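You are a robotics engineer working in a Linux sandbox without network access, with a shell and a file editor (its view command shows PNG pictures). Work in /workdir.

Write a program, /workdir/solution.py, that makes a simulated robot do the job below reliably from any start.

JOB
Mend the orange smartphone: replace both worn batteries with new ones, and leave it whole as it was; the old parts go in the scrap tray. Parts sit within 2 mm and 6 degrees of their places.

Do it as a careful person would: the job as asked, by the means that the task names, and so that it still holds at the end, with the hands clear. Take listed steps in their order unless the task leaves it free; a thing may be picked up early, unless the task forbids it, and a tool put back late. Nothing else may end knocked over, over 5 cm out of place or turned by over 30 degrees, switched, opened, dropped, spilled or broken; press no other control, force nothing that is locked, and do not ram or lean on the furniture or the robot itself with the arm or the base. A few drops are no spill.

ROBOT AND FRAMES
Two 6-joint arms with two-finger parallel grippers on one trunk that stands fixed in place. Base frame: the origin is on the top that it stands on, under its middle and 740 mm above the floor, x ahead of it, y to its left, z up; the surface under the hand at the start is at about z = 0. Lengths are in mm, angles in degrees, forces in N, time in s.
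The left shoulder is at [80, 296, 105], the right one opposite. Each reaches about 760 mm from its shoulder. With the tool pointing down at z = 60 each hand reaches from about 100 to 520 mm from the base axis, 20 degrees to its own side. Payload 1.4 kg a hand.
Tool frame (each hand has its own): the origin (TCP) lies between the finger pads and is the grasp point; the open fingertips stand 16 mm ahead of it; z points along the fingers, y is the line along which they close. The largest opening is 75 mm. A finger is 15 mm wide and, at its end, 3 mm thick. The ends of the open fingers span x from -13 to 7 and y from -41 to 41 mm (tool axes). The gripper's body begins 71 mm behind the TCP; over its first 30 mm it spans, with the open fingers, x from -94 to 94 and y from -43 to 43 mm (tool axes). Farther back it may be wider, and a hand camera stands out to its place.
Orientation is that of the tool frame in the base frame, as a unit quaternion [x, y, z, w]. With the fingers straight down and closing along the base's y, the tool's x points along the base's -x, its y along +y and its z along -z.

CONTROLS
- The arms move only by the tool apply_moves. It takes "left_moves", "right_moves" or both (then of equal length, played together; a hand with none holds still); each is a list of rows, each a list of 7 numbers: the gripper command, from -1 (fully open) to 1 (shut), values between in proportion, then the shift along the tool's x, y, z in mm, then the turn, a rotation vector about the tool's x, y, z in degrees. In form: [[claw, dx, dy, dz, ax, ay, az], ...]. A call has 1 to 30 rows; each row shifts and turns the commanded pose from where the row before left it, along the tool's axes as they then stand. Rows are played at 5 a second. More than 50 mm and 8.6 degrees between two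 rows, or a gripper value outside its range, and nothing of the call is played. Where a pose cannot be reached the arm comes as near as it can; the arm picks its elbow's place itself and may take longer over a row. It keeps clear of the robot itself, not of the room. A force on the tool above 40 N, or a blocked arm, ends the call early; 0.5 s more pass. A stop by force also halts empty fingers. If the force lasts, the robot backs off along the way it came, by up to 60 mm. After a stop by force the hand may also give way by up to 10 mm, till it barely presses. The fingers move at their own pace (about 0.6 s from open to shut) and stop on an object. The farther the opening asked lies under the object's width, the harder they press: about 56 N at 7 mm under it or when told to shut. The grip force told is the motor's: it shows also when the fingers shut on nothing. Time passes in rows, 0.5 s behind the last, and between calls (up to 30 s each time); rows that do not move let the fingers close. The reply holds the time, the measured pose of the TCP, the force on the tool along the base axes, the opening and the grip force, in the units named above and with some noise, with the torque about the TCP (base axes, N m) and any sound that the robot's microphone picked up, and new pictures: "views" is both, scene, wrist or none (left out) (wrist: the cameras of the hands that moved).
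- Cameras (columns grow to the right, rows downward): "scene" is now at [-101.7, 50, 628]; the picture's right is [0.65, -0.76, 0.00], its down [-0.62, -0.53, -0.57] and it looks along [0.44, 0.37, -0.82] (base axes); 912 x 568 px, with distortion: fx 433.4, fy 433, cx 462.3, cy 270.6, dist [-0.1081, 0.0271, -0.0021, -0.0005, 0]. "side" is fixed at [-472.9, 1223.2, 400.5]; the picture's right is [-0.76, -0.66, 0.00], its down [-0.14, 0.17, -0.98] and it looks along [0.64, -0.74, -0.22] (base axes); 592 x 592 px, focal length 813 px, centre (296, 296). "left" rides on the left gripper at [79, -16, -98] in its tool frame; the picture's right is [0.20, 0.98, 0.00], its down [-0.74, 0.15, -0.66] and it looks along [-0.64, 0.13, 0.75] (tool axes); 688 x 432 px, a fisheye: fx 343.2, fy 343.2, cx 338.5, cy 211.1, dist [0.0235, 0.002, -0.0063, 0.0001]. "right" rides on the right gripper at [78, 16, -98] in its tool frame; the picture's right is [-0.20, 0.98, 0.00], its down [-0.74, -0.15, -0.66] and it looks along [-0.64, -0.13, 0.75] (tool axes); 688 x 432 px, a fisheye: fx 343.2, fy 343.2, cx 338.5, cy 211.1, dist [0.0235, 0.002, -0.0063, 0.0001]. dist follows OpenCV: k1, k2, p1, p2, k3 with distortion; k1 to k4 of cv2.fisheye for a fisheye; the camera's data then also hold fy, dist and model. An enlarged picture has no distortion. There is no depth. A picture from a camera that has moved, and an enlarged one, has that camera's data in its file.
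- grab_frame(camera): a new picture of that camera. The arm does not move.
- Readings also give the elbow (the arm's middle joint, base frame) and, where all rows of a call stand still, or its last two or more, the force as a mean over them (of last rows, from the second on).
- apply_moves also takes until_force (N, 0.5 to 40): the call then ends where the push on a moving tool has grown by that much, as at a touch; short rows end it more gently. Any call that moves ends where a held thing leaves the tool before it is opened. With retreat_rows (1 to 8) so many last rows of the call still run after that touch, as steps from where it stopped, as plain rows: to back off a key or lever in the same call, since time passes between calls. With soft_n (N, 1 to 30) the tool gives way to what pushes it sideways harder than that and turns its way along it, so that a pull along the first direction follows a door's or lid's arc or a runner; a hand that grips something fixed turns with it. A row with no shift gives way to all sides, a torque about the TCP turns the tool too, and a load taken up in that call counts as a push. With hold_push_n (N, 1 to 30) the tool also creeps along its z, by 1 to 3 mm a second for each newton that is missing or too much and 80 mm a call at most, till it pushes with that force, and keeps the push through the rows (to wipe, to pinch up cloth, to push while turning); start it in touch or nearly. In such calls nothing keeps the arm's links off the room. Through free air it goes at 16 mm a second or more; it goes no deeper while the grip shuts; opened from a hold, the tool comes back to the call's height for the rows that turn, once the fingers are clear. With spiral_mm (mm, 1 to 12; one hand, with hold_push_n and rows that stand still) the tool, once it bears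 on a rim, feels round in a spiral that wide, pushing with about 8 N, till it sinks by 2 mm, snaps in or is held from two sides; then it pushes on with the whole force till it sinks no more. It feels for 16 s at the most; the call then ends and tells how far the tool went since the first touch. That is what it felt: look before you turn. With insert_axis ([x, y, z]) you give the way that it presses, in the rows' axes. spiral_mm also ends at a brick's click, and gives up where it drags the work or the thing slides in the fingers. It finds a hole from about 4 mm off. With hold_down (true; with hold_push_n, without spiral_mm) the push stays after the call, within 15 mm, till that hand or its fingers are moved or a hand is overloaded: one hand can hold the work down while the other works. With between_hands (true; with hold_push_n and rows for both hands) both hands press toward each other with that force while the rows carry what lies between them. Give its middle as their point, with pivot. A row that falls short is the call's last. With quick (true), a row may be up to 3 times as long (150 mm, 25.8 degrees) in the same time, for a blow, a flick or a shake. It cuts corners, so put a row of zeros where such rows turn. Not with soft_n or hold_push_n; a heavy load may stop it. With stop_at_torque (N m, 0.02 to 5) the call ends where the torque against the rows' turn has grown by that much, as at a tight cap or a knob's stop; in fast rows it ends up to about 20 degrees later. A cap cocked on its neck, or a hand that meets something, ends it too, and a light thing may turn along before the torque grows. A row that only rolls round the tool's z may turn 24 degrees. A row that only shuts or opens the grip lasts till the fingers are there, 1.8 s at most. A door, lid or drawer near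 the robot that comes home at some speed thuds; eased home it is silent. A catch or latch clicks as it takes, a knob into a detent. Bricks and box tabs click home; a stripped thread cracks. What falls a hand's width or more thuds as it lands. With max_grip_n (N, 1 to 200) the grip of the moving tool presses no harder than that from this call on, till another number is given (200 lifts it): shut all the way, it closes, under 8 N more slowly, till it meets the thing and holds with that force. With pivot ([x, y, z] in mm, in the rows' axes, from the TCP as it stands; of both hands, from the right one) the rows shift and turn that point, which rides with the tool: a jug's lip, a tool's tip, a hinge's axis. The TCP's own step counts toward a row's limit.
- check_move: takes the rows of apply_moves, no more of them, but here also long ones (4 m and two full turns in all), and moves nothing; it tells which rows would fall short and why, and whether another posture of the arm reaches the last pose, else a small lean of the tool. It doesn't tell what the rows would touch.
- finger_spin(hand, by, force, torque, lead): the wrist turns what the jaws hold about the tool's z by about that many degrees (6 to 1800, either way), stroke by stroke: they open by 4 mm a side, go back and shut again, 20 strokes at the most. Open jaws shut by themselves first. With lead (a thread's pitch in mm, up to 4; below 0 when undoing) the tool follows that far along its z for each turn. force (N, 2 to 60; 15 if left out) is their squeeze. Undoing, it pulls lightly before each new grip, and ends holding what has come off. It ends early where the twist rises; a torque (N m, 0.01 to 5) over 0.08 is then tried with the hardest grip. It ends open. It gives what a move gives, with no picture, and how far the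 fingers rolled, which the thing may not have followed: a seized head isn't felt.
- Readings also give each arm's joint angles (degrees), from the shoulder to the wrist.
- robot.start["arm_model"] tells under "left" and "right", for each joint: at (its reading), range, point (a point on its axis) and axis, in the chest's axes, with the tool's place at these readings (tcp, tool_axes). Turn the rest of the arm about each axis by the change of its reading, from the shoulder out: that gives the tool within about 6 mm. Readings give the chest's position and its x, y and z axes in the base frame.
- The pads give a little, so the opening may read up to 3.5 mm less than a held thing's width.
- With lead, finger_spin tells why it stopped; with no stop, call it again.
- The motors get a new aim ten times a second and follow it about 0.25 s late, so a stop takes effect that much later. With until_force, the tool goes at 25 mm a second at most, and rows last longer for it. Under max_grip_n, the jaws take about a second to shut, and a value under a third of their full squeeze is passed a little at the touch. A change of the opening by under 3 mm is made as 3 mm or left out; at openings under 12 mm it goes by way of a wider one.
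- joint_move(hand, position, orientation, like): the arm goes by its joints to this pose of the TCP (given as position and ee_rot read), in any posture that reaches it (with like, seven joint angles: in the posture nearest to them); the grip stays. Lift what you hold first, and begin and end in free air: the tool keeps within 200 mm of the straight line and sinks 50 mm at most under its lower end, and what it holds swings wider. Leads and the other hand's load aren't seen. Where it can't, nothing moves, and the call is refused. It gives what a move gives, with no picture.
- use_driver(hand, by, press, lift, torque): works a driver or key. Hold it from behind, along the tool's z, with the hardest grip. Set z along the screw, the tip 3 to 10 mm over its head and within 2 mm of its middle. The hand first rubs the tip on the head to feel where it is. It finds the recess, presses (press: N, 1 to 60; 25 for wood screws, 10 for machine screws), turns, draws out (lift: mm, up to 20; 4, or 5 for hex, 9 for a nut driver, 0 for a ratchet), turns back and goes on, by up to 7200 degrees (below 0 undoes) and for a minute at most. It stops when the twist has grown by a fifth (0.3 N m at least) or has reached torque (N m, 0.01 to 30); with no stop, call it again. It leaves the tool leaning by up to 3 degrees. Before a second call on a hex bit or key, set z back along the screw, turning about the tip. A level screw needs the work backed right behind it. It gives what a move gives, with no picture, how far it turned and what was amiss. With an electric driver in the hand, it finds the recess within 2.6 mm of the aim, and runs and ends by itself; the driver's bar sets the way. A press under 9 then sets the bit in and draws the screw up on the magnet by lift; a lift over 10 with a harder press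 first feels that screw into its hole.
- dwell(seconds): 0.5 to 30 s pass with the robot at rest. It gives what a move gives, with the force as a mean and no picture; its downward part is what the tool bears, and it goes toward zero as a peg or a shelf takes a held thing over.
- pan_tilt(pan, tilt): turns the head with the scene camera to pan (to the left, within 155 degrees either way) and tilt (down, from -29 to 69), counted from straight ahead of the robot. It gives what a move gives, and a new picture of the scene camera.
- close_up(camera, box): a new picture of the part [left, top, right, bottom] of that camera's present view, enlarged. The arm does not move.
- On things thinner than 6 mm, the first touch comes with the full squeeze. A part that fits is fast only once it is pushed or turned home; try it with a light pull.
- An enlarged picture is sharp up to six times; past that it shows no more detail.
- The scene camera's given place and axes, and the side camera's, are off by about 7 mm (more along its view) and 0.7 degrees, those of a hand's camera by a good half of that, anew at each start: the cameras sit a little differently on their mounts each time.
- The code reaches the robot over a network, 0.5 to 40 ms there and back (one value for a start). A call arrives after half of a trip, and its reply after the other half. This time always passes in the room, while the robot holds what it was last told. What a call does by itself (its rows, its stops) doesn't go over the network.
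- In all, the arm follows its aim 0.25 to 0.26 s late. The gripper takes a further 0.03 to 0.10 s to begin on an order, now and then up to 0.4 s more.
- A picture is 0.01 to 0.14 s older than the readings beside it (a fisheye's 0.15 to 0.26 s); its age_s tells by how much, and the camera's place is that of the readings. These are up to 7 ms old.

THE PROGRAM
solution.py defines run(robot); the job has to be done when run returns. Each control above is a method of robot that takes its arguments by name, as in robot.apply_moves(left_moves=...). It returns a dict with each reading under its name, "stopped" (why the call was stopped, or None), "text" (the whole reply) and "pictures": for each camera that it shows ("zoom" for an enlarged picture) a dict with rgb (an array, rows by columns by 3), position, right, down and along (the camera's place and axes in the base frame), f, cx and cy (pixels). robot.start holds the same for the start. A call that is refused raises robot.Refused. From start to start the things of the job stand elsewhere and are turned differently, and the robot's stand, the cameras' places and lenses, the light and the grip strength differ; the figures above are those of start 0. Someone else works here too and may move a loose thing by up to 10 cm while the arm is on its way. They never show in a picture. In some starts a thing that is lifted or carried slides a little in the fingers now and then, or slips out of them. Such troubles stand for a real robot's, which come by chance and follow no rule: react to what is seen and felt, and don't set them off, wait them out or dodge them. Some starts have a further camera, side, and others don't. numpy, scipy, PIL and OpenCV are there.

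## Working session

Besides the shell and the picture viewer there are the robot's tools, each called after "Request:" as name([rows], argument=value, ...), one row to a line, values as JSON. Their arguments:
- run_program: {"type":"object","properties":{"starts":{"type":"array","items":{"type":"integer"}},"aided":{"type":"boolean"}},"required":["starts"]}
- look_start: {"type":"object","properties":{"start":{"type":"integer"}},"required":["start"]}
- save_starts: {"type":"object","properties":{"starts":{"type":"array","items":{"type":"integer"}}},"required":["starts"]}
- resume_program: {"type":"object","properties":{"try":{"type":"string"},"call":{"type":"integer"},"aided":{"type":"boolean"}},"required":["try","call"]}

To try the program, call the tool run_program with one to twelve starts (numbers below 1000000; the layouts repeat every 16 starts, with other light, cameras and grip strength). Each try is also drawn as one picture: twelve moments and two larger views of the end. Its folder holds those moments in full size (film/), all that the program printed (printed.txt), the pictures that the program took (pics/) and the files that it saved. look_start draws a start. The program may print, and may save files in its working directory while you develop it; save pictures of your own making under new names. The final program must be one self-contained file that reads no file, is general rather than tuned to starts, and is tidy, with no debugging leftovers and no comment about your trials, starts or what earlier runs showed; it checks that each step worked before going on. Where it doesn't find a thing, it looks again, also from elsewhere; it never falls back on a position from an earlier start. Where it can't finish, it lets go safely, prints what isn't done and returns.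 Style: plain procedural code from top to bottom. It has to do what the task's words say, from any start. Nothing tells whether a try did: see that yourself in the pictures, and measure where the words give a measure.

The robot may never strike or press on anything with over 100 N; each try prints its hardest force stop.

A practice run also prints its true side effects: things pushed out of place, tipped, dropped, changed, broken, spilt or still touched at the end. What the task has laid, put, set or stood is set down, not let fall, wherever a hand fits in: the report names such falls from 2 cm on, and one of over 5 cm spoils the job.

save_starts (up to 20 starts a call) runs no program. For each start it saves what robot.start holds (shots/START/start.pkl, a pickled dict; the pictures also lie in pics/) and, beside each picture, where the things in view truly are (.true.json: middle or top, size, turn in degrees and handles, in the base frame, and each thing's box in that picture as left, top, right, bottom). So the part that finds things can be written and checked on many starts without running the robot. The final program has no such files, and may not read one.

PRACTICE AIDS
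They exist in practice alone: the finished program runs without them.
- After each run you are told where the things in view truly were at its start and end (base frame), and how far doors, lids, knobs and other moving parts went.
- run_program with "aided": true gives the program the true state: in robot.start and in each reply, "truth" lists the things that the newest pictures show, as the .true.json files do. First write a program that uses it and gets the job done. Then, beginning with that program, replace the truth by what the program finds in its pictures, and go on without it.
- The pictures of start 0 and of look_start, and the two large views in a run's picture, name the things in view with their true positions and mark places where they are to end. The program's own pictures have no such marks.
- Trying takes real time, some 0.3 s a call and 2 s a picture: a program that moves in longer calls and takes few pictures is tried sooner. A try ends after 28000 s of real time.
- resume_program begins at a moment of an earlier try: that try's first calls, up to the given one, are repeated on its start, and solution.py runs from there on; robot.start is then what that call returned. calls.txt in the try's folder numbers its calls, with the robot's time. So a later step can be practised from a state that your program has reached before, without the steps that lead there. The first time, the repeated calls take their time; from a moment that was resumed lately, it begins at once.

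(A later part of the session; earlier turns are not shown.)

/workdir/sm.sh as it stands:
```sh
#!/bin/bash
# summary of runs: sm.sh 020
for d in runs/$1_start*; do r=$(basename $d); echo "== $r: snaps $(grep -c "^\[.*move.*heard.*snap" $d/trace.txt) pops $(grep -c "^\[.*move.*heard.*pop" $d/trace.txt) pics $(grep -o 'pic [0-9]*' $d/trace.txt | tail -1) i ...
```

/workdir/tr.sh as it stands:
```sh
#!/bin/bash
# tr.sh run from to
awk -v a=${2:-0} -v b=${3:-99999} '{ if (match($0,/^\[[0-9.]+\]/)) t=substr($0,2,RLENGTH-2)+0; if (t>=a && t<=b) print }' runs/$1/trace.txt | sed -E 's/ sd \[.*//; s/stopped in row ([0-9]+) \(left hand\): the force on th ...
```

Request:
run_program(starts=[4,2,10,11])

```text
start 4: the program ran to its end; ended at 562 s after 428 calls; force stops 0; side effects: none; picture: runs/021_start4/film.png
truly, at the start (base frame, mm): blue battery middle [205.0, 605.0, 14.0], turned -68.0 degrees; blue battery middle [131.0, 575.0, 14.0], turned -68.0 degrees; phone cover middle [269.0, 398.0, 29.0], turned -90.0 degrees; scrap tray top [299.0, 213.0, 4.0], turned -90.0 degrees; green parts mat middle [168.0, 590.0, 5.0], turned -68.0 degrees; power bank cover middle [354.0, -138.0, 10.0], turned -90.0 degrees; power bank leaflet middle [533.0, -138.0, 133.0], turned -90.0 degrees; black work mat middle [304.0, -138.0, 2.0], turned -90.0 degrees; power bank case middle [262.0, -138.0, 10.0], turned -90.0 degrees; charge display middle [339.0, 42.0, 14.0], turned -90.0 degrees; small parts mat middle [299.0, 42.0, 5.0], turned -90.0 degrees; charger board middle [265.0, 42.0, 14.0], turned -90.0 degrees; orange phone leaflet middle [524.0, 422.0, 133.0], turned -84.0 degrees; scrap tray middle [299.0, 213.0, 11.0], turned -90.0 degrees
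truly, at the end (base frame, mm): blue battery middle [269.0, 405.0, 26.0], turned -90.0 degrees; blue battery middle [269.0, 372.0, 26.0], turned -90.0 degrees; phone cover middle [269.0, 398.0, 29.0], turned -90.0 degrees; worn battery middle [323.0, 211.0, 8.0], turned 179.0 degrees; worn battery middle [275.0, 213.0, 8.0], turned 180.0 degrees; scrap tray top [299.0, 213.0, 4.0], turned -90.0 degrees; power bank cover middle [354.0, -138.0, 10.0], turned -90.0 degrees; power bank leaflet middle [533.0, -138.0, 133.0], turned -90.0 degrees; scrap tray middle [299.0, 213.0, 11.0], turned -90.0 degrees; black work mat middle [304.0, -138.0, 2.0], turned -90.0 degrees; green parts mat middle [168.0, 590.0, 5.0], turned -68.0 degrees; power bank case middle [262.0, -138.0, 10.0], turned -90.0 degrees; orange phone leaflet middle [524.0, 422.0, 133.0], turned -84.0 degrees; charge display middle [339.0, 42.0, 14.0], turned -90.0 degrees; charger board middle [265.0, 42.0, 14.0], turned -90.0 degrees; small parts mat middle [299.0, 42.0, 5.0], turned -90.0 degrees

start 2: the program ran to its end; ended at 586 s after 471 calls; force stops 0; side effects: none; picture: runs/021_start2/film.png
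truly, at the start (base frame, mm): blue battery middle [250.0, 515.0, 14.0], turned -119.0 degrees; blue battery middle [179.0, 553.0, 14.0], turned -119.0 degrees; phone cover middle [319.0, 348.0, 29.0], turned -90.0 degrees; scrap tray top [349.0, 163.0, 4.0], turned -90.0 degrees; power bank cover middle [404.0, -188.0, 10.0], turned -90.0 degrees; black work mat middle [354.0, -188.0, 2.0], turned -90.0 degrees; scrap tray middle [349.0, 163.0, 11.0], turned -90.0 degrees; power bank case middle [312.0, -188.0, 10.0], turned -90.0 degrees; orange phone leaflet middle [570.0, 381.0, 133.0], turned -90.0 degrees; power bank leaflet middle [583.0, -188.0, 133.0], turned -90.0 degrees; charge display middle [389.0, -8.0, 14.0], turned -90.0 degrees; small parts mat middle [349.0, -8.0, 5.0], turned -90.0 degrees; charger board middle [315.0, -8.0, 14.0], turned -90.0 degrees; green parts mat middle [214.0, 534.0, 5.0], turned -119.0 degrees
truly, at the end (base frame, mm): blue battery middle [319.0, 355.0, 26.0], turned -90.0 degrees; blue battery middle [319.0, 321.0, 26.0], turned -90.0 degrees; phone cover middle [319.0, 348.0, 29.0], turned -90.0 degrees; worn battery middle [372.0, 160.0, 8.0], turned 180.0 degrees; worn battery middle [322.0, 164.0, 8.0], turned 180.0 degrees; scrap tray top [349.0, 163.0, 4.0], turned -90.0 degrees; power bank cover middle [404.0, -188.0, 10.0], turned -90.0 degrees; black work mat middle [354.0, -188.0, 2.0], turned -90.0 degrees; power bank case middle [312.0, -188.0, 10.0], turned -90.0 degrees; power bank leaflet middle [583.0, -188.0, 133.0], turned -90.0 degrees; scrap tray middle [349.0, 163.0, 11.0], turned -90.0 degrees; green parts mat middle [214.0, 534.0, 5.0], turned -119.0 degrees; orange phone leaflet middle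 [570.0, 381.0, 133.0], turned -90.0 degrees; charge display middle [389.0, -8.0, 14.0], turned -90.0 degrees; small parts mat middle [349.0, -8.0, 5.0], turned -90.0 degrees; charger board middle [315.0, -8.0, 14.0], turned -90.0 degrees

start 10: the program ran to its end; ended at 567 s after 455 calls; force stops 0; side effects: none; picture: runs/021_start10/film.png
truly, at the start (base frame, mm): blue battery middle [260.0, 566.0, 14.0], turned -99.0 degrees; blue battery middle [181.0, 578.0, 14.0], turned -99.0 degrees; phone cover middle [319.0, 398.0, 29.0], turned -90.0 degrees; scrap tray top [349.0, 213.0, 4.0], turned -90.0 degrees; scrap tray middle [349.0, 213.0, 11.0], turned -90.0 degrees; orange phone leaflet middle [558.0, 354.0, 133.0], turned -84.0 degrees; power bank cover middle [404.0, -138.0, 10.0], turned -90.0 degrees; black work mat middle [354.0, -138.0, 2.0], turned -90.0 degrees; power bank case middle [312.0, -138.0, 10.0], turned -90.0 degrees; power bank leaflet middle [583.0, -138.0, 133.0], turned -90.0 degrees; charge display middle [389.0, 42.0, 14.0], turned -90.0 degrees; small parts mat middle [349.0, 42.0, 5.0], turned -90.0 degrees; charger board middle [315.0, 42.0, 14.0], turned -90.0 degrees; green parts mat middle [221.0, 572.0, 5.0], turned -99.0 degrees
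truly, at the end (base frame, mm): blue battery middle [319.0, 405.0, 26.0], turned -90.0 degrees; blue battery middle [319.0, 372.0, 26.0], turned -90.0 degrees; phone cover middle [319.0, 398.0, 29.0], turned -90.0 degrees; worn battery middle [371.0, 213.0, 8.0], turned 180.0 degrees; worn battery middle [331.0, 219.0, 8.0], turned 180.0 degrees; scrap tray top [349.0, 213.0, 4.0], turned -90.0 degrees; power bank cover middle [404.0, -138.0, 10.0], turned -90.0 degrees; black work mat middle [354.0, -138.0, 2.0], turned -90.0 degrees; scrap tray middle [349.0, 213.0, 11.0], turned -90.0 degrees; power bank case middle [312.0, -138.0, 10.0], turned -90.0 degrees; green parts mat middle [221.0, 572.0, 5.0], turned -99.0 degrees; orange phone leaflet middle [558.0, 354.0, 133.0], turned -84.0 degrees; power bank leaflet middle [583.0, -138.0, 133.0], turned -90.0 degrees; charge display middle [389.0, 42.0, 14.0], turned -90.0 degrees; small parts mat middle [349.0, 42.0, 5.0], turned -90.0 degrees; charger board middle [315.0, 42.0, 14.0], turned -90.0 degrees

start 11: the program ran to its end; ended at 710 s after 588 calls; force stops 0; side effects: none; picture: runs/021_start11/film.png
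truly, at the start (base frame, mm): blue battery middle [295.0, 556.0, 14.0], turned -64.0 degrees; blue battery middle [223.0, 521.0, 14.0], turned -64.0 degrees; phone cover middle [369.0, 348.0, 29.0], turned -90.0 degrees; scrap tray top [399.0, 163.0, 4.0], turned -90.0 degrees; black work mat middle [404.0, -188.0, 2.0], turned -90.0 degrees; power bank cover middle [454.0, -188.0, 10.0], turned -90.0 degrees; power bank case middle [362.0, -188.0, 10.0], turned -90.0 degrees; scrap tray middle [399.0, 163.0, 11.0], turned -90.0 degrees; orange phone leaflet middle [598.0, 277.0, 133.0], turned -87.0 degrees; power bank leaflet middle [633.0, -188.0, 133.0], turned -90.0 degrees; green parts mat middle [259.0, 539.0, 5.0], turned -64.0 degrees; charge display middle [439.0, -8.0, 14.0], turned -90.0 degrees; charger board middle [365.0, -8.0, 14.0], turned -90.0 degrees; small parts mat middle [399.0, -8.0, 5.0], turned -90.0 degrees
truly, at the end (base frame, mm): blue battery middle [369.0, 355.0, 26.0], turned -90.0 degrees; blue battery middle [369.0, 321.0, 26.0], turned -90.0 degrees; phone cover middle [369.0, 348.0, 29.0], turned -90.0 degrees; worn battery middle [422.0, 163.0, 8.0], turned 179.0 degrees; worn battery middle [379.0, 162.0, 8.0], turned -178.0 degrees; scrap tray top [399.0, 163.0, 4.0], turned -90.0 degrees; black work mat middle [404.0, -188.0, 2.0], turned -90.0 degrees; power bank cover middle [454.0, -188.0, 10.0], turned -90.0 degrees; power bank case middle [362.0, -188.0, 10.0], turned -90.0 degrees; scrap tray middle [399.0, 163.0, 11.0], turned -90.0 degrees; orange phone leaflet middle [598.0, 277.0, 133.0], turned -87.0 degrees; green parts mat middle [259.0, 539.0, 5.0], turned -64.0 degrees; power bank leaflet middle [633.0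, -188.0, 133.0], turned -90.0 degrees; charge display middle [439.0, -8.0, 14.0], turned -90.0 degrees; charger board middle [365.0, -8.0, 14.0], turned -90.0 degrees; small parts mat middle [399.0, -8.0, 5.0], turned -90.0 degrees
```

```bash
cd /workdir && ./sm.sh 021; for s in 4 2 10 11; do echo "== $s"; ./tr.sh 021_start$s | grep -B1 -A4 "uf18\|uf25\|uf32" | grep "move\|MISS" | sed -E 's/ F \[[^]]*\]//; s/err \[[^]]*\]//' | cut -c1-150; done
```

```text
== 021_start10: snaps 4 pops 4 pics pic 116 inserts 18
== 021_start11: snaps 4 pops 4 pics pic 153 inserts 29
[393.1] SETBACK the shield does not go in
[479.5] SETBACK the shield is not home
[583.6] LOST speaker
== 021_start2: snaps 4 pops 4 pics pic 120 inserts 16
[179.2] SETBACK the grip on the worn battery is not right
== 021_start4: snaps 4 pops 4 pics pic 106 inserts 16
[297.2] SLIP clock: 297.2
[297.2] SETBACK the new battery has slipped out
== 4
[382.5] move 30 {uf18} TOUCH@20 w 0.0 hand [-1.52 25.29 31.14 -0.45 -0.06 -0.14]  ['heard: snap']
[383.6] move 3 {} w 0.0 hand [-0.97 25.75 44.44 -0.62 0.42 -0.15]  
[384.7] move 1 {'max_grip_n': 22} w 75.1 hand [-0.43 26.3 45.84 -0.13 0.26 -0.07]  
[435.9] move 30 {uf18} TOUCH@20 w 0.0 hand [-0.03 -13.25 32.61 -0.51 -0.63 0.01]  
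[440.6] move 30 {uf25} TOUCH@21 w 0.0 hand [-2.53 -14.66 31.52 -1.08 -0.55 -0.14]  ['heard: snap']
[441.7] move 3 {} w 0.0 hand [-1.5 -12.6 43.81 -0.6 -0.06 0.42]  
[442.4] move 1 {} w 0.0 hand [0.04 -12.03 49.31 -0.44 -0.22 0.42]  
[443.6] move 1 {'max_grip_n': 22} w 75.1 hand [-0.17 -11.74 49.71 -0.12 -0.22 0.41]  
[491.0] move 30 {uf18} TOUCH@18 w 0.0 hand [-1.34 -49.07 31.23 -0.33 0.01 -0.29]  ['heard: snap']
[492.1] move 3 {} w 0.0 hand [-0.72 -48.86 44.43 -0.34 0.66 -0.3]  
[493.2] move 1 {'max_grip_n': 22} w 74.7 hand [0.11 -48.39 46.03 -0.17 0.17 -0.13]  
[551.8] move 30 {uf18} TOUCH@18 w 0.0 hand [-2.53 -1.83 35.42 -0.42 -0.25 0.19]  
[556.3] move 30 {uf25} TOUCH@20 w 0.0 hand [-4.38 -4. 34.33 -0.91 0.07 -0.05]  ['heard: snap']
[557.2] move 2 {} w 0.0 hand [-1.65 -1.73 45.22 -0.51 0.15 -0.05]  
[558.7] move 1 {'max_grip_n': 22} w 75.1 hand [-1.13 -1.35 46.32 -0.26 0.08 0.19]  
== 2
[393.6] move 30 {uf18} TOUCH@21 w 0.0 hand [-0.7 25.81 31.75 -0.53 -0.36 -0.08]  ['heard: snap']
[394.7] move 3 {} w 0.0 hand [0.49 26.76 44.44 -0.63 0.2 0.16]  
[395.8] move 1 {'max_grip_n': 22} w 75.0 hand [0.63 26.59 44.94 -0.54 0.13 0.16]  
[461.9] move 30 {uf18} TOUCH@19 w 0.0 hand [-0.3 -12.12 32.5 -0.39 -0.68 -0.19]  
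[467.1] move 30 {uf25} TOUCH@23 w 0.0 hand [-0.25 -11.68 31.5 -0.63 -0.93 -0.11]  ['heard: snap']
[468.2] move 3 {} w 0.0 hand [-0.14 -11.66 42.79 -0.25 0.13 -0.04]  
[468.9] move 1 {} w 0.0 hand [0.58 -11.64 48.19 -0.33 0.05 -0.03]  
[470.1] move 1 {'max_grip_n': 22} w 75.0 hand [0.41 -11.11 49.29 -0.17 0.22 -0.04]  
[517.8] move 30 {uf18} TOUCH@22 w 0.0 hand [-0.64 -47.07 31.71 -0.54 -0.65 -0.01]  ['heard: snap']
[519.0] move 3 {} w 0.0 hand [-1.51 -46.54 42.1 -0.32 0.25 0.07]  
[519.7] move 1 {} w 0.0 hand [-0.88 -46.68 48.8 -0.23 0.17 0.15]  
[520.8] move 1 {'max_grip_n': 22} w 74.8 hand [-0.9 -47.04 49.1 -0.07 0.34 0.23]  
[574.8] move 30 {uf18} TOUCH@20 w 0.0 hand [1.7 -2.42 35.91 -1.18 -0.53 -0.23]  
[580.1] move 30 {uf25} TOUCH@24 w 0.0 hand [1.15 -2.07 34.91 -1.26 -0.77 0.1]  ['heard: snap']
[581.0] move 2 {} w 0.0 hand [1.56 0.08 43.2 -0.47 -0.12 0.]  
[581.8] move 1 {} w 0.0 hand [0.8 -0.08 47.5 -0.56 0.12 -0.]  
[582.9] move 1 {'max_grip_n': 22} w 74.8 hand [0.37 0.12 48.29 -0.48 0.21 0.08]  
== 10
[361.5] move 30 {uf18} TOUCH@19 w 0.0 hand [0.02 24.49 31.49 -0.27 -0.23 0.]  ['heard: snap']
[362.6] move 3 {} w 0.0 hand [-0.91 24.7 43.99 -0.6 0.26 0.08]  
[363.3] move 1 {} w 0.0 hand [-1.31 24.7 47.79 -0.59 0.26 0.24]  
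[364.4] move 1 {'max_grip_n': 22} w 74.6 hand [-1.61 25.74 49.19 -0.12 0.24 0.07]  
[438.9] move 30 {uf18} TOUCH@21 w 0.0 hand [-0.79 -12.93 31.62 -0.43 -1.14 -0.16]  ['heard: snap']
[440.0] move 3 {} w 0.0 hand [-1.16 -13.18 44.11 -0.27 -0.17 -0.27]  
[441.1] move 1 {'max_grip_n': 22} w 74.9 hand [-0.41 -12.08 45.61 -0.27 -0.34 -0.18]  
[498.6] move 30 {uf18} TOUCH@20 w 0.0 hand [-1.2 -48.43 31.74 -0.95 -0.58 0.04]  ['heard: snap']
[499.8] move 3 {} w 0.0 hand [0.23 -47.09 44.82 -0.8 0.39 0.1]  
[500.9] move 1 {'max_grip_n': 22} w 74.9 hand [0.57 -46.99 46.13 -0.8 0.23 0.02]  
[555.9] move 30 {uf18} TOUCH@19 w 0.0 hand [0.64 -0.85 35.72 -0.32 -1.09 -0.06]  
[561.4] move 30 {uf25} TOUCH@25 w 0.0 hand [1.25 -0.68 34.74 -0.8 -2.22 0.13]  ['heard: snap']
[562.3] move 2 {} w 0.0 hand [0.02 -0.68 42.34 -1.13 -1.73 0.21]  
[563.0] move 1 {} w 0.0 hand [0.44 -0.55 48.24 -1.05 -1.81 0.21]  
[564.1] move 1 {'max_grip_n': 22} w 74.9 hand [-0.14 0.21 49.64 -0.81 -1.9 0.12]  
== 11
[525.6] move 30 {uf18} TOUCH@20 w 0.0 hand [-0.6 25.99 31.41 -0.42 -0.73 -0.24]  ['heard: snap']
[526.7] move 3 {} w 0.0 hand [-0.9 26.55 44.51 -0.18 0.33 -0.23]  
[527.9] move 1 {'max_grip_n': 22} w 75.0 hand [-0.95 26.7 45.4 -0.02 0.49 -0.07]  
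[577.0] move 30 {uf18} TOUCH@23 w 0.0 hand [-1.15 -13.97 32.22 -0.87 -1.1 -0.17]  ['heard: snap']
[578.0] move 2 {} w 0.0 hand [-0.04 -12.42 44.01 -0.47 -0.2 -0.15]  
[579.1] move 1 {'max_grip_n': 22} w 75.0 hand [0.31 -11.4 44.61 -0.06 -0.11 -0.15]  
[647.5] move 30 {uf18} TOUCH@21 w 0.0 hand [-4.2 -49.29 31.84 -0.48 -0.38 -0.04]  ['heard: snap']
[648.7] move 3 {} w 0.0 hand [-2.1 -48.67 44.05 -0.64 0.27 0.04]  
[649.8] move 1 {'max_grip_n': 22} w 74.8 hand [-1.35 -47.94 45.54 -0.23 0.03 0.13]  
[697.1] move 30 {uf18} TOUCH@24 w 0.0 hand [0.08 -2.06 35.63 -0.55 -0.72 0.04]  
[703.6] move 30 {uf25} TOUCH@30 w 0.0 hand [0.06 -2.23 34.65 -1.1 -2.43 0.01]  ['heard: snap']
[704.5] move 2 {} w 0.0 hand [-0.22 -2.58 43.45 -1.26 -2.11 0.01]  
[705.2] move 1 {} w 0.0 hand [0.09 -2.35 47.85 -1.18 -2.19 0.01]  
[706.4] move 1 {'max_grip_n': 22} w 74.6 hand [-0.46 -1. 48.45 -0.94 -2.1 0.34]  
```

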